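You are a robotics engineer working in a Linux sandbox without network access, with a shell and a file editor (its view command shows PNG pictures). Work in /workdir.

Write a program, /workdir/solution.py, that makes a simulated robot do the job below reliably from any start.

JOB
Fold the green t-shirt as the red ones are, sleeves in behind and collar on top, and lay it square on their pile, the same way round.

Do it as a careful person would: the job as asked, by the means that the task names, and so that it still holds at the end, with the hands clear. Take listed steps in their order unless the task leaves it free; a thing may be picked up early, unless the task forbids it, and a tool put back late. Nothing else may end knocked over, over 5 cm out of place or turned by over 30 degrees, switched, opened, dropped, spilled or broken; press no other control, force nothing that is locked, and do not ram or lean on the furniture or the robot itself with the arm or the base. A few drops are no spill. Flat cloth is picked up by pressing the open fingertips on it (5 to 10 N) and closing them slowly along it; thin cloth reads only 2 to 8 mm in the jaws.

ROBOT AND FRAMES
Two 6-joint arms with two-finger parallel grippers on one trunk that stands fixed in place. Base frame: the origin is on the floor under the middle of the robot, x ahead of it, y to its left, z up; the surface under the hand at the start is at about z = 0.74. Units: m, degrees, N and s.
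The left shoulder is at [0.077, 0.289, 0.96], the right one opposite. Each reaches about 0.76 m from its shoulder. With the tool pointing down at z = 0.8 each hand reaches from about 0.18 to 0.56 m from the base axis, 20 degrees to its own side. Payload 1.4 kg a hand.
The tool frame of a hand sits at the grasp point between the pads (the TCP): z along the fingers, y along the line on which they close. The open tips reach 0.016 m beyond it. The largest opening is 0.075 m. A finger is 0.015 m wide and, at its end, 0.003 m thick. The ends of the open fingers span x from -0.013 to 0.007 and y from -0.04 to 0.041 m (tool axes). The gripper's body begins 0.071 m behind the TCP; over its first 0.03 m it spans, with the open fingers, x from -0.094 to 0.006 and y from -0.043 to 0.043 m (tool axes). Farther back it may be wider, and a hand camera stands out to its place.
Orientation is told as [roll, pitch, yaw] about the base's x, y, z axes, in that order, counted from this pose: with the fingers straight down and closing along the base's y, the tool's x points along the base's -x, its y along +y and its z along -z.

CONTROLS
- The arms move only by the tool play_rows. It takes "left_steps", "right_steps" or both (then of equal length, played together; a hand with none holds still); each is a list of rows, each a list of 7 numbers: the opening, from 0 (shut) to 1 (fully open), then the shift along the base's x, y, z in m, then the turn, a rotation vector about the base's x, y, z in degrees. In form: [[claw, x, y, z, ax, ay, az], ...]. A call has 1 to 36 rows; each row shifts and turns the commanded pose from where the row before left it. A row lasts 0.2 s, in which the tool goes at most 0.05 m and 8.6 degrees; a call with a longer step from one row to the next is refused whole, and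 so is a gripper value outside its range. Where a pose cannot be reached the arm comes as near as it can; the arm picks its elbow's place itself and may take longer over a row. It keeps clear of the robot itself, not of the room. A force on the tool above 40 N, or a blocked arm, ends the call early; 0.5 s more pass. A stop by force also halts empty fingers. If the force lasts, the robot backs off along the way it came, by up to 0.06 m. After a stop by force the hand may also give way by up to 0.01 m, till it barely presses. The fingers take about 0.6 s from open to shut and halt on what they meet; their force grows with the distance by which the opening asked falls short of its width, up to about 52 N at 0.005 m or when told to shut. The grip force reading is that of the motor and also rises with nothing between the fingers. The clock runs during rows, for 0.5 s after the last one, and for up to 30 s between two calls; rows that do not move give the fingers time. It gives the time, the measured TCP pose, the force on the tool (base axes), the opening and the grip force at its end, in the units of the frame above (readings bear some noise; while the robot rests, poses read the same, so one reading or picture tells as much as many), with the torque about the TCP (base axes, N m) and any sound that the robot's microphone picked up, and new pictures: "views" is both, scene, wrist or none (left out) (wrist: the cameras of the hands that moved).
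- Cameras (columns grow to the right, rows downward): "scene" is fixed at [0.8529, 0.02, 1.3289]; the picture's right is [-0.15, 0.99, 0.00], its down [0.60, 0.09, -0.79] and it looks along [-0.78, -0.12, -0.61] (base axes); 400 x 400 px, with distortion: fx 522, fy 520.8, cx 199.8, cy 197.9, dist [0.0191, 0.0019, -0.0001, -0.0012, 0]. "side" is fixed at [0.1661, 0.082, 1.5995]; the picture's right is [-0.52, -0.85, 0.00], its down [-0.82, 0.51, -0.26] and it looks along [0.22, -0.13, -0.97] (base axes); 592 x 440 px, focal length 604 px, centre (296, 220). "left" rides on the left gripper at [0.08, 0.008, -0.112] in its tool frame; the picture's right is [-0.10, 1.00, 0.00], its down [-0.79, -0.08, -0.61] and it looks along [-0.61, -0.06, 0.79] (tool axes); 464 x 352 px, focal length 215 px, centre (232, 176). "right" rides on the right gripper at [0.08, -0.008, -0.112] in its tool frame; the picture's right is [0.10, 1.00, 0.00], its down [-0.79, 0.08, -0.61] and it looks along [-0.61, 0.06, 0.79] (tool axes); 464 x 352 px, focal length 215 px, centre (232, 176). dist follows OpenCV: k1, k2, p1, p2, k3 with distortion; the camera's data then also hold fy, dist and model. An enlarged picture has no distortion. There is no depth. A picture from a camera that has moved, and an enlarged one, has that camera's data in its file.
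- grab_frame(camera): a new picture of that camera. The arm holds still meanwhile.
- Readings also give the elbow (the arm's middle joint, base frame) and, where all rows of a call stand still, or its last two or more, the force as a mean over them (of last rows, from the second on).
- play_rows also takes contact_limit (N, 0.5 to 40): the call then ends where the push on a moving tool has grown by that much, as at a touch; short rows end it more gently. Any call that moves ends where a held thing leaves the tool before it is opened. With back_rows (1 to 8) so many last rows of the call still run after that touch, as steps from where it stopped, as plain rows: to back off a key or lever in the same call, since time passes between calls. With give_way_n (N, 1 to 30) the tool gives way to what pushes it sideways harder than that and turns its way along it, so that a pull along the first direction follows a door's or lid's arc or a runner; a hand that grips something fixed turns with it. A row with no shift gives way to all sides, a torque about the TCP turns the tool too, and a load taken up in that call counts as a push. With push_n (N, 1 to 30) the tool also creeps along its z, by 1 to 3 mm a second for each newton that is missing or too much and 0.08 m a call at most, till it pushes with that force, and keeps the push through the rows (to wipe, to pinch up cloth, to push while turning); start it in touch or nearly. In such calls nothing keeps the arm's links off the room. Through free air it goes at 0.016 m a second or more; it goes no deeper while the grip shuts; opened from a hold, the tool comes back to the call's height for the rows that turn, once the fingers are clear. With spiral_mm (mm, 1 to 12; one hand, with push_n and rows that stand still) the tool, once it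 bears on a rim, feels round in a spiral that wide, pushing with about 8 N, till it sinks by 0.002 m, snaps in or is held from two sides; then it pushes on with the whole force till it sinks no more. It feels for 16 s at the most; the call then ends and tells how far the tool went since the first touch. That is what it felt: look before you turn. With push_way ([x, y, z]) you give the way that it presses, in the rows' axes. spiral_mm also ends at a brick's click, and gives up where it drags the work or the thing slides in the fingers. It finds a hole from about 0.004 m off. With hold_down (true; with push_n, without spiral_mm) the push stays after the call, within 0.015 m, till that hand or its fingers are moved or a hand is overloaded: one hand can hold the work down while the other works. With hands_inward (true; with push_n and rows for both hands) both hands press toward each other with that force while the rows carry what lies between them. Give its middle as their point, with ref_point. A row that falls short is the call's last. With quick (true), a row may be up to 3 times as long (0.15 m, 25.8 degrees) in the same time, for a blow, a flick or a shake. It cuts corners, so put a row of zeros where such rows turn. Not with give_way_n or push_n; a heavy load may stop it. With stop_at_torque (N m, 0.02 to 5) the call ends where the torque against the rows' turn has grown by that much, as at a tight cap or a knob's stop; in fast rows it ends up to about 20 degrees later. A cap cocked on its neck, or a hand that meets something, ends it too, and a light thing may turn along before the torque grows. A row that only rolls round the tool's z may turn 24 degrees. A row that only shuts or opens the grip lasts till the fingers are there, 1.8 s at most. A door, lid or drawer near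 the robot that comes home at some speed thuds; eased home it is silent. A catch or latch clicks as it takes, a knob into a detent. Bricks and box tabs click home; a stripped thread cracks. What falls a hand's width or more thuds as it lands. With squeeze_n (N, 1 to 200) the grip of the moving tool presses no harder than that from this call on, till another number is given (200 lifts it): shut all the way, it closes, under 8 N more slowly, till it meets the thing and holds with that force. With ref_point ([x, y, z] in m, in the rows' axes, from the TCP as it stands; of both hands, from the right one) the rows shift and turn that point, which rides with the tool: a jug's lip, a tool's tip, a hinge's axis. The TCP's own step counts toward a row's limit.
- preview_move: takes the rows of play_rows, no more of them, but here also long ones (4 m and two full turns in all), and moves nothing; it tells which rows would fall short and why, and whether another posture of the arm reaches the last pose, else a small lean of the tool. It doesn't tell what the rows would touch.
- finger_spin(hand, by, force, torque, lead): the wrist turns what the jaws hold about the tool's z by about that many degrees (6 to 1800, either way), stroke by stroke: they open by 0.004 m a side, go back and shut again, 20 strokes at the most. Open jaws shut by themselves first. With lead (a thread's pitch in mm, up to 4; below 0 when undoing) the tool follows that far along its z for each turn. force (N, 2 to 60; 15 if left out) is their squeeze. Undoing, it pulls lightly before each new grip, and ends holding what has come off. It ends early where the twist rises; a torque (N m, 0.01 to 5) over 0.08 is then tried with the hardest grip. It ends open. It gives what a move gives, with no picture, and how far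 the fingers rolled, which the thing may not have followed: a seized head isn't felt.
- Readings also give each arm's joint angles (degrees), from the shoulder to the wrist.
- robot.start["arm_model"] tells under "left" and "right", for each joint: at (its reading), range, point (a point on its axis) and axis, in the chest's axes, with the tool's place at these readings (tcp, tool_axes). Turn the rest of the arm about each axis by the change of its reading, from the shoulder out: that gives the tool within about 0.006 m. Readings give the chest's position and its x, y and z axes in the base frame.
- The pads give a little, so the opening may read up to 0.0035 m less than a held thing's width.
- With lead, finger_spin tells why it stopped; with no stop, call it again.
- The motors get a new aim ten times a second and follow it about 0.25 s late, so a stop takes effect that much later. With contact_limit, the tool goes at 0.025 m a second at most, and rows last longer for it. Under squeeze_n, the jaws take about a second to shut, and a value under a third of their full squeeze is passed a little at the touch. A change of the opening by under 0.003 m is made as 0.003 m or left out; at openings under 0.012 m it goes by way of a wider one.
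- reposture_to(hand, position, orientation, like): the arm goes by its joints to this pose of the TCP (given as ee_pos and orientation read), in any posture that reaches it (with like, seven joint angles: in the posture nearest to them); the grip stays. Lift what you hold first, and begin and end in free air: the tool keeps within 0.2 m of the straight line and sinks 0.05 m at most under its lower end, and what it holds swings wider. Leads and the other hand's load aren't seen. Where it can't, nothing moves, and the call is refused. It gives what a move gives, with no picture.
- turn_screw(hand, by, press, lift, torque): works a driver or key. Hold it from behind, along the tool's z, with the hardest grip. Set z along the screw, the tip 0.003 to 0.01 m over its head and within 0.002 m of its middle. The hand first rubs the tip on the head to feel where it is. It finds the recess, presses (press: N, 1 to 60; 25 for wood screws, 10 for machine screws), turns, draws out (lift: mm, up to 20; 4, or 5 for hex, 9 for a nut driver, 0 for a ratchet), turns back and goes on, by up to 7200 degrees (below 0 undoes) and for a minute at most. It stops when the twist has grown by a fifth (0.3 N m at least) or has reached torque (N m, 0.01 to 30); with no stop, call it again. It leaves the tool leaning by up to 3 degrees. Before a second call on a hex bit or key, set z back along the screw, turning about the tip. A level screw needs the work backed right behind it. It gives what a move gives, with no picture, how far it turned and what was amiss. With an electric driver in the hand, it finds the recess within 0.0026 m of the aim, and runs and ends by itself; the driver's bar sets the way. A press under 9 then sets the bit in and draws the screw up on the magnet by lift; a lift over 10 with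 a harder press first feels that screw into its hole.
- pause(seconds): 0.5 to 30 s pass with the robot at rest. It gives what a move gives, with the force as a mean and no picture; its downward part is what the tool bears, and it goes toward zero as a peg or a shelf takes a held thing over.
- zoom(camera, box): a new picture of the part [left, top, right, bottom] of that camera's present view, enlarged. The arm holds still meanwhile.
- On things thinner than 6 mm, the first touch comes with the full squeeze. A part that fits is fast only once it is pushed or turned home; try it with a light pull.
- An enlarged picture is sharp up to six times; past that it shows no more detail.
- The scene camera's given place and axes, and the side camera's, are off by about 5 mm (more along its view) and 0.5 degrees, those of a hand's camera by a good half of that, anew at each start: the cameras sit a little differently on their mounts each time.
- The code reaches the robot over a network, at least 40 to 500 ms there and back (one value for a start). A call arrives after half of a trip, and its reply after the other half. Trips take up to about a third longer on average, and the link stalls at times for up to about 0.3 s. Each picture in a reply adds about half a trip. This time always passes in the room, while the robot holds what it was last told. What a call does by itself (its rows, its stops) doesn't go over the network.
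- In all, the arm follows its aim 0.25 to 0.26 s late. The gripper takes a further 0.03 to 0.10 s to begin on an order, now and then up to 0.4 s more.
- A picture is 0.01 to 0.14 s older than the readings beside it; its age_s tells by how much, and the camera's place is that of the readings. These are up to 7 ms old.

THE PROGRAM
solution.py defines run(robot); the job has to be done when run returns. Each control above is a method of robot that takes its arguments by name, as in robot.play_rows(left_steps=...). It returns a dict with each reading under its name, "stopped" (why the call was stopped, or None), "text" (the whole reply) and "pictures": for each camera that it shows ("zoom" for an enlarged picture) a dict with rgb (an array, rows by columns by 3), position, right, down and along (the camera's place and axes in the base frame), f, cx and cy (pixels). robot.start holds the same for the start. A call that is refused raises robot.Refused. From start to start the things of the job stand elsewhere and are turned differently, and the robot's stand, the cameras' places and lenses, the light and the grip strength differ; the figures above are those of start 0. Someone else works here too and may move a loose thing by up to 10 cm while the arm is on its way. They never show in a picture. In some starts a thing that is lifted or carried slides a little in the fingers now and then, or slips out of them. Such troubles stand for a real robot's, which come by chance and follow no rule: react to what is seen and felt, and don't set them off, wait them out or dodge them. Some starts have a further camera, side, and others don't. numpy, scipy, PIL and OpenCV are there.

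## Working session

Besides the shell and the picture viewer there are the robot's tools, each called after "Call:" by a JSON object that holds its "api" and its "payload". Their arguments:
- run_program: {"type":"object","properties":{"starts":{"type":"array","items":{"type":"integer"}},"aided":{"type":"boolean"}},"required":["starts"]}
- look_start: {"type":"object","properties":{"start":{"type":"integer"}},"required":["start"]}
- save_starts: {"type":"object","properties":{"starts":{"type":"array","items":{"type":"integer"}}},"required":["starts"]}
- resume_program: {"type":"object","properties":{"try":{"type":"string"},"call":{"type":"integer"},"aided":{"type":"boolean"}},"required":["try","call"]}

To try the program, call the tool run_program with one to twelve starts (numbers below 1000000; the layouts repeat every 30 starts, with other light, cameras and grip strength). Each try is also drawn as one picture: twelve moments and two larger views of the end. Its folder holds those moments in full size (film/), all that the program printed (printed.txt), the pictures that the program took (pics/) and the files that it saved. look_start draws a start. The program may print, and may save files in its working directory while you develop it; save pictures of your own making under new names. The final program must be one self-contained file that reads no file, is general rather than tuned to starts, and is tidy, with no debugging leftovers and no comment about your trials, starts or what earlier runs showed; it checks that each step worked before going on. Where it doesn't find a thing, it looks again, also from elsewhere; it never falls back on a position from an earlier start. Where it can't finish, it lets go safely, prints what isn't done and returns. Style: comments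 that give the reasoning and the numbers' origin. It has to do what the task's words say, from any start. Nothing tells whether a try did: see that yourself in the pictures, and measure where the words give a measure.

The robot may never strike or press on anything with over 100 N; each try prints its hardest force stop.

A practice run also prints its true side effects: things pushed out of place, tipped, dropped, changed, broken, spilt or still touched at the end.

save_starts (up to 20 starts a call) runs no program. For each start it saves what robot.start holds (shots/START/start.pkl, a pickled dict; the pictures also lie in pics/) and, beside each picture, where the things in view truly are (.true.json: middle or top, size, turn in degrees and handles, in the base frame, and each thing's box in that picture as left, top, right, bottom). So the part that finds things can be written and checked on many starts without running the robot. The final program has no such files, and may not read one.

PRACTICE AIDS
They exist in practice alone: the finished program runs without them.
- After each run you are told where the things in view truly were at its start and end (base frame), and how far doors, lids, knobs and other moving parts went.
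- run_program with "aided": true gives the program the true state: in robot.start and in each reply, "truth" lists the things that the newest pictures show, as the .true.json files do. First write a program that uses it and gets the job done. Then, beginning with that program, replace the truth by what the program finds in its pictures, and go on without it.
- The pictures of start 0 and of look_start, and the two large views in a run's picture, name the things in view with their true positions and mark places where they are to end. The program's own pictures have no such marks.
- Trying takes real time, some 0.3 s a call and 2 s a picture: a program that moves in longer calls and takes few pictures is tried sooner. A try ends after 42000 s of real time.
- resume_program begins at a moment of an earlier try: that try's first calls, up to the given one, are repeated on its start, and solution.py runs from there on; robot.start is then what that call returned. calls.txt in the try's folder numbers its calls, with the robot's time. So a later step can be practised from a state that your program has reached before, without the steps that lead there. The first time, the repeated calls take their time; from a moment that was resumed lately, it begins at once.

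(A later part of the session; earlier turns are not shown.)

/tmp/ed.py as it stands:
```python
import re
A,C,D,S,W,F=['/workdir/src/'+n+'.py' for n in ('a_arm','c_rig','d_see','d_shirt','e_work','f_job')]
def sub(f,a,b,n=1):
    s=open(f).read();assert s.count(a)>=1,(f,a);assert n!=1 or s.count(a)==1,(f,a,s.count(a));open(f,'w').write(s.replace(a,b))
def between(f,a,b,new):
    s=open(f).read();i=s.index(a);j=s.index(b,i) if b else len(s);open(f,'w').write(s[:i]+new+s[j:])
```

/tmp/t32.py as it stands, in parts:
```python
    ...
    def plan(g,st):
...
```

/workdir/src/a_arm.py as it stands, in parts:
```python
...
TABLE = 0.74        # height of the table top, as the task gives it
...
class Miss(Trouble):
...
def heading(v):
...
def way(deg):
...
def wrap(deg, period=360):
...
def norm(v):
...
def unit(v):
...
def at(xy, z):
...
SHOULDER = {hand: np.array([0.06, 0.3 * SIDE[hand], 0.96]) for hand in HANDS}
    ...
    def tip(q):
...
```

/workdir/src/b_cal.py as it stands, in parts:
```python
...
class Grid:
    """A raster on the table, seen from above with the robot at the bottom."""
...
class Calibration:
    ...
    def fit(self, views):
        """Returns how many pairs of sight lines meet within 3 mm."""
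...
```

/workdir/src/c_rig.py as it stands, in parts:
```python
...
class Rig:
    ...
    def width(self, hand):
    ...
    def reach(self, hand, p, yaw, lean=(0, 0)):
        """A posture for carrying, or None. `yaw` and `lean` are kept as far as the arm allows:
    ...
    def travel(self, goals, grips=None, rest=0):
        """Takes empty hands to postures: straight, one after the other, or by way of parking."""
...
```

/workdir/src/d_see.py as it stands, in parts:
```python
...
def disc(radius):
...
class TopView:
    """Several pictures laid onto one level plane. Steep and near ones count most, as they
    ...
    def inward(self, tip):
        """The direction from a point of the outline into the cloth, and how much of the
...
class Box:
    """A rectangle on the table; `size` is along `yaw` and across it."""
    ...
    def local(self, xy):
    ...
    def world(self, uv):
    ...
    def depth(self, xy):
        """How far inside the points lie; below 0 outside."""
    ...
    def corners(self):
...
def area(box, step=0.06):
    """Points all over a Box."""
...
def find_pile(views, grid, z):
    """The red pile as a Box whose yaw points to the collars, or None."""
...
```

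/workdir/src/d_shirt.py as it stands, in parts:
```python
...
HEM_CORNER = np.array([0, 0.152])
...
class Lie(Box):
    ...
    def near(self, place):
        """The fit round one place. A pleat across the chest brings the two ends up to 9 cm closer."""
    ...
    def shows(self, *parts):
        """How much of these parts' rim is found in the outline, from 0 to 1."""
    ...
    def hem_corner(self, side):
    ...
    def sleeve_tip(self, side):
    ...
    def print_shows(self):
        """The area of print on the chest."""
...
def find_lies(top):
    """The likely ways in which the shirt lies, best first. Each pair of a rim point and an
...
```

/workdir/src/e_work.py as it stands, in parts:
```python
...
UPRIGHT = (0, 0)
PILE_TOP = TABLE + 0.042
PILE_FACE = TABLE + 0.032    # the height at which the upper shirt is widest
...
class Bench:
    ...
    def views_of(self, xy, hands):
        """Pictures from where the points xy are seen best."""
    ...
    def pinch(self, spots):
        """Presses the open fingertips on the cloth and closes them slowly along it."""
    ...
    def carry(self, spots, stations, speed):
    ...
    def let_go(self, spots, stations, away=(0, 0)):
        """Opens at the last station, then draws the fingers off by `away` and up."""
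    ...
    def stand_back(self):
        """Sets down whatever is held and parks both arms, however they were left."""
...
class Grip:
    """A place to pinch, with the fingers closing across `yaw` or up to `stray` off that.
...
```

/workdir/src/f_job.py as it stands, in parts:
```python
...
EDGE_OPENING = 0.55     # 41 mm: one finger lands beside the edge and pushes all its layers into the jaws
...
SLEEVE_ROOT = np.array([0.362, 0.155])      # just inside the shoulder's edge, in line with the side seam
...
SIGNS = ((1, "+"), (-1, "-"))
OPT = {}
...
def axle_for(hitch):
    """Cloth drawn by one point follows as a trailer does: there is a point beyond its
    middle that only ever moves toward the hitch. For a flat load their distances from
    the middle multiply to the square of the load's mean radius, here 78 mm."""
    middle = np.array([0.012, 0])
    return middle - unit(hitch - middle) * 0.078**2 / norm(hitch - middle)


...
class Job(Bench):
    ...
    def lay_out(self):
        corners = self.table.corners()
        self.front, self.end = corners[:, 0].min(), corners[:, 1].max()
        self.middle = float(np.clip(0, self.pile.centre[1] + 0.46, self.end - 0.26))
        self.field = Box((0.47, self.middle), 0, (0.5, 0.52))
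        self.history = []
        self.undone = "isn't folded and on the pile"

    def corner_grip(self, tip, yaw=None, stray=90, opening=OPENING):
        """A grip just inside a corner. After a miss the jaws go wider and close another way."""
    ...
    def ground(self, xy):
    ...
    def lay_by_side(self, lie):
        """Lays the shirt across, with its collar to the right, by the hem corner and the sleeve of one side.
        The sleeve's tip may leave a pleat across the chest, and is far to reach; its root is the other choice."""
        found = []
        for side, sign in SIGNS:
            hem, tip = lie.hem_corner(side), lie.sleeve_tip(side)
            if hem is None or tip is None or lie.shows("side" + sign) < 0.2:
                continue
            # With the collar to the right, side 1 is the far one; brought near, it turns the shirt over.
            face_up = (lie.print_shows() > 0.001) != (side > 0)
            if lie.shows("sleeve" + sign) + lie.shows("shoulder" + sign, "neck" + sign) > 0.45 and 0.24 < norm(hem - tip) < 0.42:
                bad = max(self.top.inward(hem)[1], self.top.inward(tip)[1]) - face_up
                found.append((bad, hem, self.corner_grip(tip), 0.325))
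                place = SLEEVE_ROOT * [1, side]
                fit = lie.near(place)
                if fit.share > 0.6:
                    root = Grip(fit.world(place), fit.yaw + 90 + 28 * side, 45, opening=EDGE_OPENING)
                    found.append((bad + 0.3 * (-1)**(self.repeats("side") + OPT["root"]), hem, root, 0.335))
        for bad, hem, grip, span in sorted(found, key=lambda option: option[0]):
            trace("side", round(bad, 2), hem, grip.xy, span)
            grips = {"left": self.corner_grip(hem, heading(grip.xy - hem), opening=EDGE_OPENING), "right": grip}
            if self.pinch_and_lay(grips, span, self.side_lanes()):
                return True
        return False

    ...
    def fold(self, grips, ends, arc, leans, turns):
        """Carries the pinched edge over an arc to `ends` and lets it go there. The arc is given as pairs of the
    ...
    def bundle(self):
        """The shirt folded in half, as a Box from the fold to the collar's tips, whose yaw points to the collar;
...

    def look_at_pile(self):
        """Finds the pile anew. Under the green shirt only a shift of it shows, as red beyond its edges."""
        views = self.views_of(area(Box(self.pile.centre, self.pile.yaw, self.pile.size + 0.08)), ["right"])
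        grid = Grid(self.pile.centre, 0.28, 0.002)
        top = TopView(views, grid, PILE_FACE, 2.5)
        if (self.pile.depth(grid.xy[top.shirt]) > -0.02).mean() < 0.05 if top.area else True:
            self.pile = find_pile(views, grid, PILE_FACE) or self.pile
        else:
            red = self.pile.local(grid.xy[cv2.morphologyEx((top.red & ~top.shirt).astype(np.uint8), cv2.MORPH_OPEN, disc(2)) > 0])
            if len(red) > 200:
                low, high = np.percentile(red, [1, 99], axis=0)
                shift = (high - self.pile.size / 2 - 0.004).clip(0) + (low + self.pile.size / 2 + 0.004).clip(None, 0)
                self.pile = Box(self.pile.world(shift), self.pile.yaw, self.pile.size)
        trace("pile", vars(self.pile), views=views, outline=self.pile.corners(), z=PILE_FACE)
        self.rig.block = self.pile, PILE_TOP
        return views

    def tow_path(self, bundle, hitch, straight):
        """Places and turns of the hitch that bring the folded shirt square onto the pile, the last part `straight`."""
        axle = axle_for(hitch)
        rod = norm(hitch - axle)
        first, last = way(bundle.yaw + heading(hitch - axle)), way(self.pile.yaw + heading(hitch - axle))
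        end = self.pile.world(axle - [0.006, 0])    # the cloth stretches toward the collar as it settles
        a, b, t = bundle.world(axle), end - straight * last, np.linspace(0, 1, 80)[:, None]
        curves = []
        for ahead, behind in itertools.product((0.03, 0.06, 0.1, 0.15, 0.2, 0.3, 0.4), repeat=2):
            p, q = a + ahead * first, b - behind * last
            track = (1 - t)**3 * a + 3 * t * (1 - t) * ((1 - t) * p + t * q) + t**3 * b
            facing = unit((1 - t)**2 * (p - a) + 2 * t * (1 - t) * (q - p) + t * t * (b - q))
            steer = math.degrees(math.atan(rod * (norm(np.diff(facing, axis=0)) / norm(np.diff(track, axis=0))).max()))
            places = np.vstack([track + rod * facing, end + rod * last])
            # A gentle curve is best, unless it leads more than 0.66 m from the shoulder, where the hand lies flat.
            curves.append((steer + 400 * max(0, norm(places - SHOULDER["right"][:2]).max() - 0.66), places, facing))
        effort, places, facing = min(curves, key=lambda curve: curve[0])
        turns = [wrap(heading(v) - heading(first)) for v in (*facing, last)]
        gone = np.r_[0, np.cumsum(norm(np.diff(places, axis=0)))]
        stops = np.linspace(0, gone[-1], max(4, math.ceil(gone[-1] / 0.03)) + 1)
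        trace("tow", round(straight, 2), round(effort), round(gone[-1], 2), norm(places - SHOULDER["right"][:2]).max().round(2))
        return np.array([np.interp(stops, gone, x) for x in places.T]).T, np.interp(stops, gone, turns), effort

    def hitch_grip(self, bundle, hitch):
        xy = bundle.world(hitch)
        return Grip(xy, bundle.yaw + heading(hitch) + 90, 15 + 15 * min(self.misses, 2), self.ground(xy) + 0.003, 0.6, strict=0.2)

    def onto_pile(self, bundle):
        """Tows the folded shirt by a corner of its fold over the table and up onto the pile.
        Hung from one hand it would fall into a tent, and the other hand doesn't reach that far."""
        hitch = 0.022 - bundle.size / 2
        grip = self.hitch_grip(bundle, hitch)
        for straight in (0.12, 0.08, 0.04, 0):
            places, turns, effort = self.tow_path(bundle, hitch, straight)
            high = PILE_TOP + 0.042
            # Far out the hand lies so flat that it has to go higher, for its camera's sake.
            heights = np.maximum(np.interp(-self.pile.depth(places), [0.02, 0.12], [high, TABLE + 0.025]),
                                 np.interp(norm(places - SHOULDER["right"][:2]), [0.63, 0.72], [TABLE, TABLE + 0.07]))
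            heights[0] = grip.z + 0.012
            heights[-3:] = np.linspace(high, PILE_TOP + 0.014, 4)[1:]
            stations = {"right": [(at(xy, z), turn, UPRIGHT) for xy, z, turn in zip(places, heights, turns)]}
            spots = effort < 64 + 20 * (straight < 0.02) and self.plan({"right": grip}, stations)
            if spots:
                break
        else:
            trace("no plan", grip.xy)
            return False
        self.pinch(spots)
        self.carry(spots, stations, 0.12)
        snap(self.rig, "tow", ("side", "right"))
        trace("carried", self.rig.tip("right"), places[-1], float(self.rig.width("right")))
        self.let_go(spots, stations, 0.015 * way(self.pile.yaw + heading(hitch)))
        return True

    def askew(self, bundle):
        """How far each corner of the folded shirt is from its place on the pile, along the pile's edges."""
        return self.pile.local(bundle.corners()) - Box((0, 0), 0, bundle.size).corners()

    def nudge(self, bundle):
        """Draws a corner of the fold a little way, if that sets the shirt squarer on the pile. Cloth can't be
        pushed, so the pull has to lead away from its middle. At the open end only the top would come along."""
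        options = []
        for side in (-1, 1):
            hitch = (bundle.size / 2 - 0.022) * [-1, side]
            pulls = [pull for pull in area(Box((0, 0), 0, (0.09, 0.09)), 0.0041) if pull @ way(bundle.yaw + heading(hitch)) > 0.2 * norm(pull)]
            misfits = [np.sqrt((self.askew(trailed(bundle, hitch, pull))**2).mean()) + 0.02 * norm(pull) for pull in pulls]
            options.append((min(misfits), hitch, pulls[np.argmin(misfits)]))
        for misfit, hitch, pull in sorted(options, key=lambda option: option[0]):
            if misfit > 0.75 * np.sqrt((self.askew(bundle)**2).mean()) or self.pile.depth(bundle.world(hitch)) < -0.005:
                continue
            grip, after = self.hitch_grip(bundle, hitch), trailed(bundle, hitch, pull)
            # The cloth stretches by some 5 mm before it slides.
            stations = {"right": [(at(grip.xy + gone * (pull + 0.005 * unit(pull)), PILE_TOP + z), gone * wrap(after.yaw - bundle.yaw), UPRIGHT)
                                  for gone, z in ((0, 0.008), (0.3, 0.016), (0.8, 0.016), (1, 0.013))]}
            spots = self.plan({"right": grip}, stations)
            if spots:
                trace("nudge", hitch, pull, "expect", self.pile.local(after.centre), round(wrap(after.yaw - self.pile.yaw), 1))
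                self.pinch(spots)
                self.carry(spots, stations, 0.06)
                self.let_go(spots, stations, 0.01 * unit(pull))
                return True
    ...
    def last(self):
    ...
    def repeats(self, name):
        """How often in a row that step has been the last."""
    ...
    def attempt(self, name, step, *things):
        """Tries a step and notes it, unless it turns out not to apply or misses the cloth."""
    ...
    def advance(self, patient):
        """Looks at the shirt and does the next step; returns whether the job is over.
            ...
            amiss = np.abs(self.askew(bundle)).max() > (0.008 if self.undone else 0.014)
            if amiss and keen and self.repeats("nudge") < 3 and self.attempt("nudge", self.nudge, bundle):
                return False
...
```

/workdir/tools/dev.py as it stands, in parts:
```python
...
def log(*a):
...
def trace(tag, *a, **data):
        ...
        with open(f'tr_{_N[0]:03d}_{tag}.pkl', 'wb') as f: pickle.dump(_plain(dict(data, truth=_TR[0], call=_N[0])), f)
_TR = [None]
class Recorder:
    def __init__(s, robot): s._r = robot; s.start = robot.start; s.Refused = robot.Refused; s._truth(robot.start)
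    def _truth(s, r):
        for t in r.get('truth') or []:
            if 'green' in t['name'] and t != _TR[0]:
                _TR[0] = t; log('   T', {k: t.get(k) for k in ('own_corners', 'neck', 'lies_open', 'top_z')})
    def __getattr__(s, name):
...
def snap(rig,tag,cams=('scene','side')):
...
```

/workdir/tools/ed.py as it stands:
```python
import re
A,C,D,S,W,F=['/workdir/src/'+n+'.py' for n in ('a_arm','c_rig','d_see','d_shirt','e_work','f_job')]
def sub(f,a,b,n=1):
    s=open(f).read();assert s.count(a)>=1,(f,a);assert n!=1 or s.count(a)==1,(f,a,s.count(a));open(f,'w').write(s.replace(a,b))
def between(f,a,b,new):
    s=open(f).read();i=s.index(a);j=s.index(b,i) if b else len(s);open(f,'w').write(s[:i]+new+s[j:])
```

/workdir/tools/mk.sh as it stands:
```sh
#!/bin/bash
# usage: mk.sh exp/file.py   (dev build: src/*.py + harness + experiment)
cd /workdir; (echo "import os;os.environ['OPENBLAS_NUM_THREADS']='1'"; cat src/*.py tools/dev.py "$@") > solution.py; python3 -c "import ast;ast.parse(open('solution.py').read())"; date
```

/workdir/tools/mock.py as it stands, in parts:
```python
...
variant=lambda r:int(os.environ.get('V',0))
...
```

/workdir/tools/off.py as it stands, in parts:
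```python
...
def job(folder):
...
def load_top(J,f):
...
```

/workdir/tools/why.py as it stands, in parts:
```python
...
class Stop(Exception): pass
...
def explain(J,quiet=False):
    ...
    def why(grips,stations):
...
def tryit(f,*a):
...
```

```bash
cd /workdir; python3 - <<'E'
exec(open('/workdir/tools/ed.py').read())
sub(F,'''    middle = np.array([0.012, 0])
''','''    middle = np.array([0.015, -0.007])     # the sleeves lie toward the collar and the right
''')
between(F,'    def look_at_pile(self):','    def tow_path','''    def look_at_pile(self):
        """Finds the pile anew. Under the green shirt only a shift of it shows, as red beyond its edges.
        A small one is the upper shirt's alone, and then the green one belongs midway between the two."""
        views = self.views_of(area(Box(self.pile.centre, self.pile.yaw, self.pile.size + 0.08)), ["right"])
        grid = Grid(self.pile.centre, 0.28, 0.002)
        top = TopView(views, grid, PILE_FACE, 2.5)
        if (self.pile.depth(grid.xy[top.shirt]) > -0.02).mean() < 0.05 if top.area else True:
            self.pile = self.bare_pile = find_pile(views, grid, PILE_FACE) or self.pile
        else:
            bare = self.bare_pile
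            red = bare.local(grid.xy[cv2.morphologyEx((top.red & ~top.shirt).astype(np.uint8), cv2.MORPH_OPEN, disc(2)) > 0])
            if len(red) > 200:
                low, high = np.percentile(red, [1, 99], axis=0)
                shift = (high - bare.size / 2 - 0.004).clip(0) + (low + bare.size / 2 + 0.004).clip(None, 0)
                shift -= np.clip(shift / 2, -0.01, 0.01)
                if norm(shift) > norm(bare.local(self.pile.centre)):
                    self.pile = Box(bare.world(shift), bare.yaw, bare.size)
        trace("pile", vars(self.pile), views=views, outline=self.pile.corners(), z=PILE_FACE)
        self.rig.block = self.pile, PILE_TOP
        return views

''')
sub(F,'''        self.history = []
''','''        self.bare_pile = self.pile      # as it was last seen without the green shirt
        self.history = []
''')
sub(F,'''end = self.pile.world(axle - [0.006, 0])    # the cloth stretches toward the collar as it settles''','''end = self.pile.world(axle - [0.01, 0.004])    # the hand trails its aim, and the cloth stretches''')
between(F,'    def hitch_grip(self','    def askew(self','''    def hitch_grip(self, bundle, hitch):
        """A grip across the fold. With one finger beyond it, both halves come into the jaws; held by
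        its top alone, the shirt would shear."""
        xy = bundle.world(hitch + [0.003 * min(self.misses, 2), 0])
        return Grip(xy, bundle.yaw + 90, 30 + 15 * min(self.misses, 2), self.ground(xy) + 0.003, 0.6, strict=0.2)

    def onto_pile(self, bundle):
        """Tows the folded shirt by a corner of its fold over the table and up onto the pile.
        Hung from one hand it would fall into a tent, and the other hand doesn't reach that far."""
        hitch = np.array(OPT["hitch"]) - bundle.size / 2
        grip = self.hitch_grip(bundle, hitch)
        for straight in (0.12, 0.08, 0.04, 0):
            places, turns, effort = self.tow_path(bundle, hitch, straight)
            to_go = np.r_[np.cumsum(norm(np.diff(places, axis=0))[::-1])[::-1], 0]
            # Drawn low over the pile's edge, the cloth would take the pile along; the last stretch flattens it again.
            # Far out the hand lies so flat that it has to go higher too, for its camera's sake.
            heights = np.maximum.reduce([np.interp(to_go, *OPT["lift"]) + PILE_TOP,
                                         np.interp(-self.pile.depth(places), [0.02, 0.12], [PILE_TOP + 0.042, TABLE]) * (to_go > 0.15),
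                                         np.interp(norm(places - SHOULDER["right"][:2]), [0.63, 0.72], [TABLE, TABLE + 0.07])])
            heights[0] = grip.z + 0.012
            stations = {"right": [(at(xy, z), turn, UPRIGHT) for xy, z, turn in zip(places, heights, turns)]}
            spots = effort < 64 + 20 * (straight < 0.02) and self.plan({"right": grip}, stations)
            if spots:
                break
        else:
            trace("no plan", grip.xy)
            return False
        self.pinch(spots)
        for part in np.split(np.arange(len(places)), [len(places) - 11, len(places) - 7, len(places) - 4, len(places) - 2]):  # DEV
            self.carry(spots, {"right": [stations["right"][k] for k in part]}, 0.12)
            snap(self.rig, "tow", ("side", "right"))
            trace("carried", self.rig.tip("right"), stations["right"][part[-1]][0], float(self.rig.width("right")))
        self.let_go(spots, stations, 0.015 * way(self.pile.yaw + heading(hitch)))
        return True

''')
sub(F,'''            hitch = (bundle.size / 2 - 0.022) * [-1, side]
''','''            hitch = (bundle.size / 2 - OPT["hitch"]) * [-1, side]
''')
sub(F,'''            stations = {"right": [(at(grip.xy + gone * (pull + 0.005 * unit(pull)), PILE_TOP + z), gone * wrap(after.yaw - bundle.yaw), UPRIGHT)
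                                  for gone, z in ((0, 0.008), (0.3, 0.016), (0.8, 0.016), (1, 0.013))]}''','''            high = max(0.016, norm(pull) * 0.8)
            stations = {"right": [(at(grip.xy + gone * (pull + 0.005 * unit(pull)), PILE_TOP + z), gone * wrap(after.yaw - bundle.yaw), UPRIGHT)
                                  for gone, z in ((0, 0.008), (0.2, high), (0.7, high), (1, 0.013))]}''')
sub(F,'''            if amiss and keen and self.repeats("nudge") < 3 and self.attempt("nudge", self.nudge, bundle):''','''            # A pile that has come along with the shirt would only go on doing so.
            steady = norm(self.pile.centre - self.bare_pile.centre) < 0.02 or last == "pile"
            if amiss and keen and steady and self.repeats("nudge") < 3 and self.attempt("nudge", self.nudge, bundle):''')
s=open('/workdir/tools/dev.py').read()
s=s.replace("""            if 'green' in t['name'] and t != _TR[0]:
""","""            if 'red' in t['name']:
                k, now = round(t['centre'][2], 2) > 0.76, (t['centre'][:2], t['yaw'])
                if _RED.get(k) != now: _RED[k] = now; log('   R', 'top' if k else 'low', *now)
            if 'green' in t['name'] and t != _TR[0]:
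""").replace("_TR = [None]\n","_TR = [None];_RED = {}\n").replace("('own_corners', 'neck', 'lies_open', 'top_z')","('own_corners', 'neck', 'top_z')")
open('/workdir/tools/dev.py','w').write(s)
E
python3 tools/rows.py 020 250 6 32; grep -E "# (lie|side|no plan|lane|turn_over|room)" runs/020_start32/log.txt | cut -c1-220
```

```text
   # room 1635 {'left': array([-0.014,  0.002,  0.009]), 'right': array([-0.009, -0.001,  0.008])} {'centre': array([ 0.688, -0.376]), 'yaw': 0, 'size': array([0.792, 1.12 ])} {'centre': array([ 0.505, -0.725]), 'yaw': 1
   # lie 0.28 -24 0.035
   # lie 0.55 173 0.097
   # lane [0.362 0.034] -15.400000000000002 0.36
   # lie 0.56 174 0.097
   # lane [0.362 0.034] -15.400000000000002 0.36
   # lie 0.59 -15 0.115
   # lane [0.362 0.034] -15.400000000000002 0.36
   # lie 0.66 -15 0.115
   # lie 0.85 179 0.113
   # lane [0.362 0.034] -15.400000000000002 0.36
   # lie 0.76 -17 0.125
   # no plan {'left': array([0.404, 0.18 ]), 'right': array([ 0.328, -0.091])}
   # lie 0.5 -128 0.074
   # no plan {'left': array([0.293, 0.156]), 'right': array([ 0.481, -0.008])}
   # lie 0.75 29 0.094
   # side 0.3 [ 0.272 -0.297] [ 0.522 -0.22 ] 0.325
   # no plan {'left': array([ 0.282, -0.278]), 'right': array([ 0.522, -0.22 ])}
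   # side 0.6 [ 0.272 -0.297] [ 0.526 -0.146] 0.335
   # no plan {'left': array([ 0.282, -0.278]), 'right': array([ 0.526, -0.146])}
   # lie 0.64 -175 0.097
   # lane [0.362 0.034] -15.400000000000002 0.36
   # lie 0.67 -176 0.097
   # lane [0.362 0.034] -15.400000000000002 0.36
   # lie 0.66 -16 0.113
   # lane [0.362 0.034] -15.400000000000002 0.36
```

View /workdir/v/a.png

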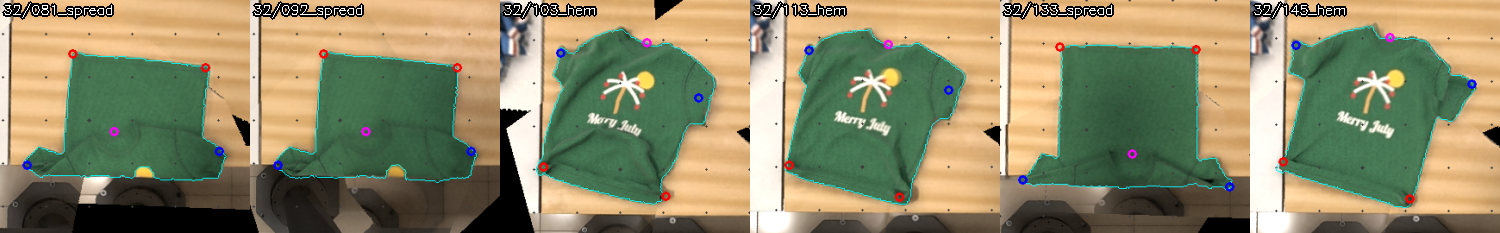

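```bash
cd /workdir; cat > /tmp/t33.py <<'E'
exec(open('/workdir/tools/why.py').read())
OPT.update(root=0)
d='/workdir/runs/020_start32'
for f in sorted(glob.glob(d+'/tr_*_after_hem.pkl')):
    J=explain(job(d));load_top(J,f);lie=find_lies(J.top)[0];print(f[-20:],round(lie.merit,2),round(lie.yaw),lie.centre,'print',round(lie.print_shows(),4))
    for side,sign in SIGNS:
        hem,tip=lie.hem_corner(side),lie.sleeve_tip(side);fit=lie.near(SLEEVE_ROOT*[1,side]);hf=lie.near(HEM_CORNER*[1,side])
        print('  ',sign,hem,tip,[round(lie.shows(p+sign),2) for p in ('hem','side','sleeve','shoulder','neck')],None if hem is None or tip is None else norm(hem-tip).round(3),'root',round(fit.share,2),fit.world(SLEEVE_ROOT*[1,side]),'hemfit',round(hf.share,2),hf.hem_corner(side))
    print(tryit(J.lay_by_side,lie))
E
python3 /tmp/t33.py 2>&1 | cut -c1-220
```

```text
tr_103_after_hem.pkl 0.6 -15 [0.35  0.048] print 0.0063
   + [0.39  0.188] [0.681 0.138] [np.float64(0.96), np.float64(0.78), np.float64(0.0), np.float64(0.0), np.float64(0.0)] 0.295 root 0.39 [0.682 0.111] hemfit 0.95 [0.39  0.188]
   - [ 0.322 -0.081] [ 0.604 -0.22 ] [np.float64(0.87), np.float64(0.57), np.float64(0.05), np.float64(0.0), np.float64(0.0)] 0.315 root 0.61 [ 0.643 -0.162] hemfit 0.78 [ 0.322 -0.081]
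False
tr_113_after_hem.pkl 0.65 -15 [0.348 0.037] print 0.0067
   + [0.392 0.175] [0.677 0.126] [np.float64(0.92), np.float64(0.79), np.float64(0.0), np.float64(0.0), np.float64(0.0)] 0.289 root 0.48 [0.679 0.107] hemfit 0.93 [0.392 0.175]
   - [ 0.313 -0.094] [ 0.615 -0.236] [np.float64(0.93), np.float64(0.71), np.float64(0.09), np.float64(0.0), np.float64(0.0)] 0.334 root 0.64 [ 0.646 -0.169] hemfit 0.92 [ 0.313 -0.094]
False
tr_145_after_hem.pkl 0.76 -17 [0.349 0.042] print 0.0071
   + [0.396 0.199] [0.69  0.163] [np.float64(0.97), np.float64(0.78), np.float64(0.19), np.float64(0.0), np.float64(0.0)] 0.296 root 0.61 [0.692 0.088] hemfit 0.92 [0.396 0.199]
   - [ 0.31  -0.099] [ 0.587 -0.257] [np.float64(0.97), np.float64(0.83), np.float64(0.27), np.float64(0.01), np.float64(0.0)] 0.319 root 0.8 [ 0.628 -0.189] hemfit 0.94 [ 0.31  -0.099]
False
tr_226_after_hem.pkl 0.65 -16 [0.35  0.043] print 0.0064
   + [0.387 0.187] [0.702 0.113] [np.float64(0.97), np.float64(0.74), np.float64(0.0), np.float64(0.0), np.float64(0.0)] 0.324 root 0.58 [0.691 0.087] hemfit 0.95 [0.387 0.187]
   - [ 0.316 -0.079] [ 0.609 -0.23 ] [np.float64(0.9), np.float64(0.75), np.float64(0.01), np.float64(0.0), np.float64(0.0)] 0.33 root 0.64 [ 0.651 -0.159] hemfit 0.88 [ 0.317 -0.083]
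False
```

```bash
cd /workdir; python3 - <<'E'
exec(open('/workdir/tools/ed.py').read())
between(F,'''        found = []
        for side, sign in SIGNS:
            hem, tip = lie.hem_corner''','''        for bad, hem, grip, span in sorted''','''        found = []
        for side, sign in SIGNS:
            place = SLEEVE_ROOT * [1, side]
            fit = lie.near(place)
            # A lay by the hem that had too short a run leaves a pleat, so that each end needs its own fit.
            upper = fit if self.last() == "side" and self.history[-2:-1] == ["hem"] and fit.share > 0.55 else lie
            hem, tip = lie.hem_corner(side), upper.sleeve_tip(side)
            if hem is None or tip is None or lie.shows("side" + sign) < 0.2:
                continue
            # With the collar to the right, side 1 is the far one; brought near, it turns the shirt over.
            face_up = (lie.print_shows() > 0.001) != (side > 0)
            if upper.shows("sleeve" + sign) + upper.shows("shoulder" + sign, "neck" + sign) > 0.45 and 0.24 < norm(hem - tip) < 0.42:
                bad = max(self.top.inward(hem)[1], self.top.inward(tip)[1]) - face_up
                found.append((bad, hem, self.corner_grip(tip), 0.325))
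                if fit.share > 0.6:
                    root = Grip(fit.world(place), fit.yaw + 90 + 28 * side, 45, opening=EDGE_OPENING)
                    found.append((bad + 0.3 * (-1)**(self.repeats("side") + OPT["root"]), hem, root, 0.335))
''')
s=open('/tmp/t33.py').read().replace("    print(tryit(J.lay_by_side,lie))","    J.history=['hem','side'];print(tryit(J.lay_by_side,lie))").replace("round(lie.shows(p+sign),2)","round(float(fit.shows(p+sign)),2)")
open('/tmp/t33.py','w').write(s)
E
python3 /tmp/t33.py 2>&1 | cut -c1-220; grep -n "def trace" -A3 tools/lib.py; grep -h -E "# side" runs/020_start{36,37,41,44,48,49,52,53,56,58,59}/log.txt | cut -c1-80 | head -30
```

```text
tr_103_after_hem.pkl 0.6 -15 [0.35  0.048] print 0.0063
   + [0.39  0.188] [0.681 0.138] [0.0, 0.67, 0.09, 0.75, 0.97] 0.295 root 0.39 [0.682 0.111] hemfit 0.95 [0.39  0.188]
   - [ 0.322 -0.081] [ 0.604 -0.22 ] [0.0, 0.35, 0.63, 0.49, 0.12] 0.315 root 0.61 [ 0.643 -0.162] hemfit 0.78 [ 0.322 -0.081]
{'left': (16, 0.0, array([ 0.341, -0.072])), 'right': (40, 32.0, array([ 0.643, -0.162]))}
tr_113_after_hem.pkl 0.65 -15 [0.348 0.037] print 0.0067
   + [0.392 0.175] [0.677 0.126] [0.0, 0.75, 0.17, 0.93, 0.75] 0.289 root 0.48 [0.679 0.107] hemfit 0.93 [0.392 0.175]
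   - [ 0.313 -0.094] [ 0.615 -0.236] [0.01, 0.32, 0.75, 0.32, 0.06] 0.334 root 0.64 [ 0.646 -0.169] hemfit 0.92 [ 0.313 -0.094]
{'left': (32, 0.0, array([ 0.332, -0.086])), 'right': (58, 39.0, array([ 0.646, -0.169]))}
tr_145_after_hem.pkl 0.76 -17 [0.349 0.042] print 0.0071
   + [0.396 0.199] [0.69  0.163] [0.0, 0.48, 0.53, 0.85, 0.52] 0.296 root 0.61 [0.692 0.088] hemfit 0.92 [0.396 0.199]
   - [ 0.31  -0.099] [ 0.587 -0.257] [0.0, 0.72, 0.87, 0.64, 0.52] 0.319 root 0.8 [ 0.628 -0.189] hemfit 0.94 [ 0.31  -0.099]
{'left': (14, 0.0, array([ 0.329, -0.091])), 'right': (35, 27.0, array([ 0.628, -0.189]))}
tr_226_after_hem.pkl 0.65 -16 [0.35  0.043] print 0.0064
   + [0.387 0.187] [0.702 0.113] [0.0, 0.78, 0.26, 0.92, 0.98] 0.324 root 0.58 [0.691 0.087] hemfit 0.95 [0.387 0.187]
   - [ 0.316 -0.079] [ 0.609 -0.23 ] [0.04, 0.62, 0.74, 0.28, 0.54] 0.33 root 0.64 [ 0.651 -0.159] hemfit 0.88 [ 0.317 -0.083]
{'left': (32, 0.0, array([ 0.337, -0.076])), 'right': (55, 40.0, array([ 0.651, -0.159]))}
8:def trace(*a,**k): pass
9-def revive(v):
10-    if isinstance(v,dict):
11-        d={k:revive(x) for k,x in v.items()}
   # side -0.92 [ 0.262 -0.061] [ 0.604 -0.159] 0.335
   # side -0.61 [ 0.257 -0.072] [ 0.563 -0.187] 0.325
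   # side -0.67 [0.496 0.088] [ 0.404 -0.179] 0.325
   # side -0.63 [ 0.266 -0.058] [ 0.575 -0.101] 0.325
   # side -0.95 [ 0.288 -0.082] [ 0.62  -0.103] 0.335
   # side -0.63 [ 0.269 -0.07 ] [ 0.551 -0.21 ] 0.325
   # side -1.0 [0.29  0.241] [0.656 0.17 ] 0.335
   # side -0.7 [0.29  0.241] [0.635 0.233] 0.325
   # side 0.02 [ 0.256 -0.07 ] [ 0.616 -0.106] 0.335
   # side -0.69 [0.588 0.16 ] [ 0.629 -0.176] 0.325
   # side -0.62 [ 0.257 -0.068] [ 0.576 -0.174] 0.325
   # side -0.64 [0.282 0.209] [ 0.494 -0.043] 0.325
   # side -0.93 [ 0.276 -0.078] [ 0.61  -0.126] 0.335
   # side -0.63 [ 0.252 -0.096] [ 0.55  -0.251] 0.325
   # side -0.6 [0.361 0.207] [0.638 0.092] 0.325
   # side -0.3 [0.361 0.207] [0.649 0.063] 0.335
   # side -0.95 [ 0.249 -0.068] [ 0.598 -0.137] 0.335
   # side -0.97 [0.497 0.085] [ 0.348 -0.224] 0.335
   # side -0.7 [0.568 0.176] [ 0.611 -0.139] 0.325
   # side -0.6 [ 0.252 -0.061] [ 0.558 -0.194] 0.325
   # side -0.71 [0.273 0.257] [0.54  0.083] 0.325
   # side 0.36 [0.279 0.215] [ 0.246 -0.119] 0.325
   # side -0.99 [0.574 0.22 ] [ 0.628 -0.064] 0.335
```

```bash
cd /workdir; cat > exp/e14.py <<'E'
def arc_round(rise): return [((1-math.cos(a))/2,rise/2*math.sin(a)) for a in np.radians([30,60,90,120,150,180])]
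def arc_low(rise): return [(g,rise/2*h) for g,h in [(0.07,0.5),(0.2,0.85),(0.38,1),(0.58,0.8),(0.76,0.4),(0.9,0.1),(1,0)]]
ORDER=[48,49,56,1,5,34,39,47,33,38,27,32]
LIFTS=(([0,.03,.12,.2,.3,.4],[.014,.02,.06,.06,.03,-.017]),([0,.03,.12,.2,.3,.42],[.014,.022,.085,.085,.04,-.017]))
@guarded
def run(robot):
    V=variant(robot);K=ORDER.index(V) if V in ORDER else V%12
    rise,drop,over=((0.45,0.05,0.085),(0.45,0.04,0.095),(0.4,0.06,0.105))[K%3]
    OPT.update(root=1,flap={'left':(0.005,0.015),'right':((0.005,0.025),(0.015,0.025),(0.025,0.03),(0.015,0.02))[K%4]},lean=(0,25)[K//2%2],
               sleeve=['cuff','shoulder'] if K in (4,9) else ['shoulder','cuff'],flap_arc=arc_low(0.8),arc=arc_round(rise),drop=drop,over=over,lift=LIFTS[K%2],hitch=(0.009 if K>=8 else 0.013,0.025))
    J=Job(robot);trace('variant',K,{k:v for k,v in OPT.items() if 'arc' not in k})
    for n in range(30):
        if time.time()-_T0>(5400 if J.last() in ('over','strip','half','pile','nudge') else 3900) and J.last() not in ('pile','nudge'): break
        try:
            if J.advance(False):
                q=J.rig.reach("right", at(J.pile.world([-0.1, 0.22]), 0.86), -70, 20 * way(-70))
                if q is not None: J.rig.travel({"right":q}, rest=1)
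                snap(J.rig, "end", ("side", "right"));trace('END',J.undone);return
        except Miss as t: trace('MISS',t)
        except Trouble as t:
            trace('TROUBLE',t);snap(J.rig,'trouble');J.stand_back()
E
tools/mk.sh exp/e14.py; cat tools/mock.py | head -120
```

```text
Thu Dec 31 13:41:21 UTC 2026
# kinematic stand-in for the robot: catches crashes, refused rows and unreachable poses. usage: mock.py room_id
import sys,os,shutil
src=open('/workdir/solution.py').read()
os.makedirs('/tmp/mock',exist_ok=True);shutil.rmtree('/tmp/mock');os.makedirs('/tmp/mock');os.chdir('/tmp/mock')
exec(compile(src,'/workdir/solution.py','exec'))
Calibration.SAG=0;Calibration.fit=lambda s,v:([s.place(x) for x in v],1000)[1]
LAY={'0':((0.41,-0.431),0,(0.44,0.03)),'2':((0.51,-0.73),0,(0.47,-0.3)),'9':((0.36,-0.48),0,(0.33,-0.03)),'27':((0.46,-0.73),0,(0.48,-0.35)),
 '10':((0.126,-0.595),-45,(0.39,-0.32)),'16':((0.725,-0.08),45,(0.45,0.225)),'25':((0.80,-0.15),45,(0.54,0.12)),'20':((0.731,0.41),90,(0.32,0.36))}
class Mock:
    class Refused(Exception): pass
    def __init__(s,lay):
        c,yaw,heap=LAY[lay];s.pile=Box(c,yaw,(0.229,0.189));s.table=Box(s.pile.world([0.185,0.35]),yaw,(0.8,1.12))
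        s.g=Grid((0.5,0),1.2,0.003);s.shape=np.array([[.1,0],[.05,.09],[-.04,.11],[-.12,.02],[-.08,-.07],[.04,-.12]])+heap
        s.cmd={h:forward(h,np.array([30,15,85,78,90,30.])) for h in HANDS};s.w={h:0.075 for h in HANDS};s.t=0;s.span=0.5;s.hold={h:0 for h in HANDS};s.paint();s.start=s.reply(HANDS)
    def paint(s):
        im=np.zeros(s.g.shape+(3,),np.uint8)+np.uint8([120,118,115]);im[s.g.fill(s.table.corners())>0]=(200,160,105)
        im[s.g.fill(s.pile.corners())>0]=(150,55,55);im[s.g.fill(Box(s.pile.world([-.04,0]),s.pile.yaw,(.09,.03)).corners())>0]=(220,220,215)
        im[s.g.fill(s.shape)>0]=(60,92,60)
        if getattr(s,'print_',None) is not None: im[s.g.fill(s.print_)>0]=(220,220,215)
        s.im=im
    def actual(s,h):
        p,R=s.cmd[h];low=(p+R@TIP)[2]-0.01*math.hypot(R[0,2],R[1,2])
        if all(s.hold.values()):
            d=s.cmd[OTHER[h]][0]-p;over=norm(d)-s.span
            if over>0 and inverse(h,p+unit(d)*over/2,R) is not None: p=p+unit(d)*over/2
        return p+[0,0,max(0,TABLE-low)],R
    def pic(s,h):
        p,R=s.actual(h);k=SIDE[h]
        along=unit(R@[-0.61,-0.06*k,0.79]);right=unit(R@[-0.1*k,1,0]);right=unit(right-along*(right@along));down=np.cross(along,right)
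        C=p+R@[0.08,0.008*k,-0.112];K=np.array([[215,0,231.5],[0,215,175.5],[0,0,1]]);x,y=s.g.corner-C[:2]
        A=np.array([[0,-s.g.step,x],[-s.g.step,0,y],[0,0,TABLE-C[2]]])
        rgb=cv2.warpPerspective(s.im,K@np.array([right,down,along])@A,(464,352))
        return dict(rgb=rgb,position=C,right=right,down=down,along=along,f=215,cx=232,cy=176)
    def reply(s,cams=()):
        r=dict(time=s.t,stopped=None,text='',pictures={h:s.pic(h) for h in cams})
        for h in HANDS:
            p,R=s.actual(h);q=inverse(h,p,R)
            r[h+'_ee_pos']=p;r[h+'_joint angles']=np.insert(q,2,0);r[h+'_gripper_width']=s.w[h];r[h+'_ft_force']=[0,0,0]
        return r
    def grab_frame(s,camera): return dict(pictures=s.reply([camera])['pictures'])
    def reposture_to(s,hand,position,orientation,like):
        s.cmd[hand]=(np.array(position),Rotation.from_euler('xyz',orientation,degrees=True).as_matrix()@DOWN);s.t+=2;return s.reply()
    def preview_move(s,**kw): return dict(text='fine')
    def pause(s,seconds): s.t+=seconds;return s.reply()
    def play_rows(s,views='none',quick=False,**kw):
        st={h:np.array(kw[h+'_steps']) for h in HANDS if h+'_steps' in kw};n={len(v) for v in st.values()};assert len(n)==1;n=n.pop();assert 1<=n<=36
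        for i in range(n):
            for h,v in st.items():
                r=v[i];m=3 if quick else 1;assert 0<=r[0]<=1 and norm(r[1:4])<=0.05*m and norm(r[4:])<=8.6*m,r
                p,R=s.cmd[h];s.cmd[h]=(p+r[1:4],Rotation.from_rotvec(r[4:],degrees=True).as_matrix()@R)
                q=inverse(h,*s.cmd[h])
                if q is None or (q<LOW-.01).any() or (q>HIGH+.01).any(): print('!! out of range',h,i,q,s.cmd[h][0])
                if r[0]>0.05: s.w[h]=r[0]*0.075;s.hold[h]=0
                elif s.w[h]>0.004: s.hold[h]=s.cmd[h][0][2]<0.84;s.w[h]=0.003*s.hold[h];s.span=max(0.3,norm(s.cmd['left'][0]-s.cmd['right'][0])+0.05)
                c,rad=body(h,inverse(h,*s.actual(h)))
                if (c[3:,2]-rad[3:]).min()<TABLE-0.005: print('!! low',h,(c[:,2]-rad).round(3))
            g=gap({h:inverse(h,*s.actual(h)) for h in HANDS})
            if g<0.01: (a,ra),(b,rb)=(body(h,inverse(h,*s.actual(h))) for h in HANDS);G=norm(a[:,None]-b)-ra[:,None]-rb;print('!! arms near',round(g,3),_N[0],i,np.unravel_index(G.argmin(),G.shape))
        s.t+=n*0.2+0.6
        return s.reply(list(st) if views!='none' else ())
M=Mock(sys.argv[1])
variant=lambda r:int(os.environ.get('V',0))
_tr=trace
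def trace(tag,*a,**d):
    _tr(tag,*a)
    if tag=='pinched': mock_hook(M,a,d);M.paint()
def mock_hook(M,a,d):
    import inspect
    fr={f.function:f.frame for f in inspect.stack()};J=fr['pinch'].f_locals['self'];y=J.middle;M.print_=None
    def up(b): M.shape=b.world(FLAT);M.print_=Box(b.world(PRINT),0,(.05,.05)).corners()
    def bund(b): M.shape=b.corners();M.print_=Box(b.world([-.04,-.012]),0,(.06,.06)).corners()
    if 'spread' in fr:
        M.n=getattr(M,'n',0)+1
        if M.n%2: M.shape=np.array([[.5,0.08],[.46,.12],[.3,-.2],[.44,-.05]])+[0,y]
        else: b=Box((max(.27,J.front)+.28,y),176,(0,0));M.shape=b.world(np.c_[FLAT[:,0].clip(None,.3),FLAT[:,1]])
    elif 'lay_by_side' in fr: up(Box((J.side_lanes()[0].centre[0]+.175,y+0.18),-87,(0,0)))
    elif 'lay_by_hem' in fr: lane=J.hem_lanes()[0];up(Box(lane.world([-.012,0]),lane.yaw+float(os.environ.get('T',5)),(0,0)))
    elif 'turn_over' in fr: M.b=b=Box((max(0.362,M.table.corners()[:,0].min()+.11),y+0.2),-90,(0,0));M.shape=b.world(np.c_[FLAT[:,0],FLAT[:,1].clip(-0.088)])
    elif 'fold_far_side' in fr: M.shape=M.b.world(np.c_[FLAT[:,0],FLAT[:,1].clip(-0.088,0.09)])
    elif 'fold_in_half' in fr: bund(Box(M.b.world([0.11,0]),88,(0.22,0.18)))
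    elif 'onto_pile' in fr: bund(Box(M.pile.world([0,0.02]),M.pile.yaw+9,(.22,.18)))
    elif 'nudge' in fr: bund(Box(M.pile.world([0,0.002]),M.pile.yaw+1,(.22,.18)))
try: run(M)
finally:
    if len(sys.argv)>2: print(open('log.txt').read())
    print('time',M.t,'calls',_N[0],'cpu',time.process_time())
```

```bash
cd /workdir; for p in "0 33" "2 32" "9 49" "27 27" "9 5"; do set -- $p; V=$2 python3 tools/mock.py $1 2>&1 | tail -5; grep -E "# (no plan|TROUBLE|MISS|END|after_|sleeve|tow )|Error|line " /tmp/mock/log.txt | sed 's/   # //' | cut -c1-50 | tr '\n' ';'; echo; done; grep carried /tmp/mock/log.txt
```

```text
time 182.39999999999995 calls 155 cpu 10.953573509
after_start 2 0.0326;after_spread 2 0.099;after_hem 2 0.1398;after_side 2 0.1405;after_over 2 0.1064;sleeve shoulder 28 124;after_strip 2 0.0727;after_half 2 0.038;tow 0.12 60 0.97 0.65;after_pile;END isn't of the pile's size;
time 187.99999999999991 calls 164 cpu 10.416530417
after_start 2 0.0328;after_spread 2 0.0996;after_hem 2 0.1404;after_side 2 0.1402;after_over 4 0.1068;sleeve shoulder 28 125;after_strip 2 0.0727;after_half 2 0.0391;tow 0.12 111 1.12 0.8;tow 0.08 98 1.07 0.77;tow 0.04 86 1.02 0.75;tow 0 74 0.98 0.72;after_pile;END isn't square on the pile;
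time 182.59999999999994 calls 158 cpu 10.896727514
after_start 2 0.0329;after_spread 2 0.0992;after_hem 4 0.1408;after_side 2 0.1402;after_over 2 0.1073;sleeve shoulder 28 124;after_strip 2 0.0735;after_half 2 0.0387;tow 0.12 55 0.94 0.6;after_pile;END isn't of the pile's size;
time 188.19999999999993 calls 158 cpu 10.156706495
after_start 2 0.0327;after_spread 2 0.0991;after_hem 2 0.1404;after_side 2 0.1404;after_over 2 0.1062;sleeve shoulder 28 125;after_strip 2 0.0728;after_half 2 0.0393;tow 0.12 94 1.11 0.76;tow 0.08 81 1.06 0.73;tow 0.04 69 1.01 0.71;tow 0 58 0.97 0.68;after_pile;END isn't of the pile's size;
time 181.59999999999994 calls 158 cpu 10.090203024
after_start 2 0.0329;after_spread 2 0.0992;after_hem 4 0.1408;after_side 2 0.1402;after_over 2 0.1073;sleeve cuff -66 -47;after_strip 2 0.0733;after_half 2 0.0387;tow 0.12 55 0.94 0.6;after_pile;END isn't of the pile's size;
   # carried [ 0.56  -0.486  0.802] [ 0.56  -0.486  0.802] 0.003
   # carried [ 0.444 -0.498  0.841] [ 0.444 -0.498  0.841] 0.003
   # carried [ 0.357 -0.494  0.841] [ 0.357 -0.494  0.841] 0.003
   # carried [ 0.305 -0.52   0.815] [ 0.305 -0.52   0.815] 0.003
   # carried [ 0.252 -0.546  0.796] [ 0.252 -0.546  0.796] 0.003
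```

```bash
cd /workdir; python3 - <<'E'
exec(open('/workdir/tools/ed.py').read())
sub(F,'''        xy = bundle.world(hitch + [0.003 * min(self.misses, 2), 0])
        return Grip(xy, bundle.yaw + 90, 30 + 15 * min(self.misses, 2), self.ground(xy) + 0.003, 0.6, strict=0.2)''','''        xy = bundle.world(hitch - 0.003 * min(self.misses, 2) * unit(hitch))
        return Grip(xy, bundle.yaw + 90 - OPT["slant"] * np.sign(hitch[1]), 15 + 15 * min(self.misses, 2), self.ground(xy) + 0.003, 0.6, strict=0.2)''')
s=open('/workdir/exp/e14.py').read()
s=s.replace("hitch=(0.009 if K>=8 else 0.013,0.025))","hitch=HITCH[H][:2],slant=HITCH[H][2])")
s=s.replace("@guarded","HITCH=((0.012,0.02,0),(0.015,0.015,45),(0.022,0.012,90))\n@guarded")
s=s.replace("    rise,drop,over=","    H=(0,1,2,1,0,1,2,0,1,0,2,2)[K]\n    rise,drop,over=")
open('/workdir/exp/e14.py','w').write(s)
E
tools/mk.sh exp/e14.py; for p in "0 33" "2 32" "17 47" "27 27" "9 5" "9 56"; do set -- $p; [ $1 = 17 ] && set -- 27 47; V=$2 python3 tools/mock.py $1 2>&1 | tail -5; grep -E "# (no plan|TROUBLE|MISS|END|tow )|Error|line " /tmp/mock/log.txt | sed 's/   # //' | cut -c1-50 | tr '\n' ';'; grep pinched /tmp/mock/log.txt | tail -1;  done
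```

```text
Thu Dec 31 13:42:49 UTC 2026
time 181.79999999999993 calls 155 cpu 9.438666657
tow 0.12 57 0.93 0.64;END isn't of the pile's size;   # pinched {'right': (array([0.42 , 0.019, 0.74 ]), array([0.43 , 0.028]), 43, 5.0, 0.003)}
time 186.9999999999999 calls 162 cpu 9.548629344
tow 0.12 91 1.06 0.76;tow 0.08 79 1.01 0.74;tow 0.04 68 1.01 0.73;tow 0 57 0.97 0.71;END isn't of the pile's size;   # pinched {'right': (array([ 0.463, -0.078,  0.741]), array([ 0.476, -0.075]), 88, 0.0, 0.003)}
time 188.59999999999994 calls 158 cpu 10.307896299
tow 0.12 88 1.09 0.75;tow 0.08 76 1.04 0.72;tow 0.04 64 1.0 0.7;END isn't of the pile's size;   # pinched {'right': (array([ 0.42, -0.09,  0.74]), array([ 0.426, -0.084]), -2, 0.0, 0.003)}
time 187.99999999999994 calls 158 cpu 10.094432788
tow 0.12 74 1.05 0.72;tow 0.08 62 1.01 0.7;END isn't of the pile's size;   # pinched {'right': (array([ 0.422, -0.077,  0.74 ]), array([ 0.434, -0.074]), 88, 0.0, 0.003)}
time 181.39999999999995 calls 158 cpu 9.290428956
tow 0.12 54 0.93 0.6;END isn't of the pile's size;   # pinched {'right': (array([ 0.419, -0.017,  0.74 ]), array([ 0.426, -0.008]), -2, 0.0, 0.003)}
time 182.59999999999997 calls 158 cpu 8.982709823
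tow 0.12 50 0.89 0.58;END isn't of the pile's size;   # pinched {'right': (array([ 0.423, -0.003,  0.74 ]), array([0.434, 0.002]), 88, 0.0, 0.003)}
```

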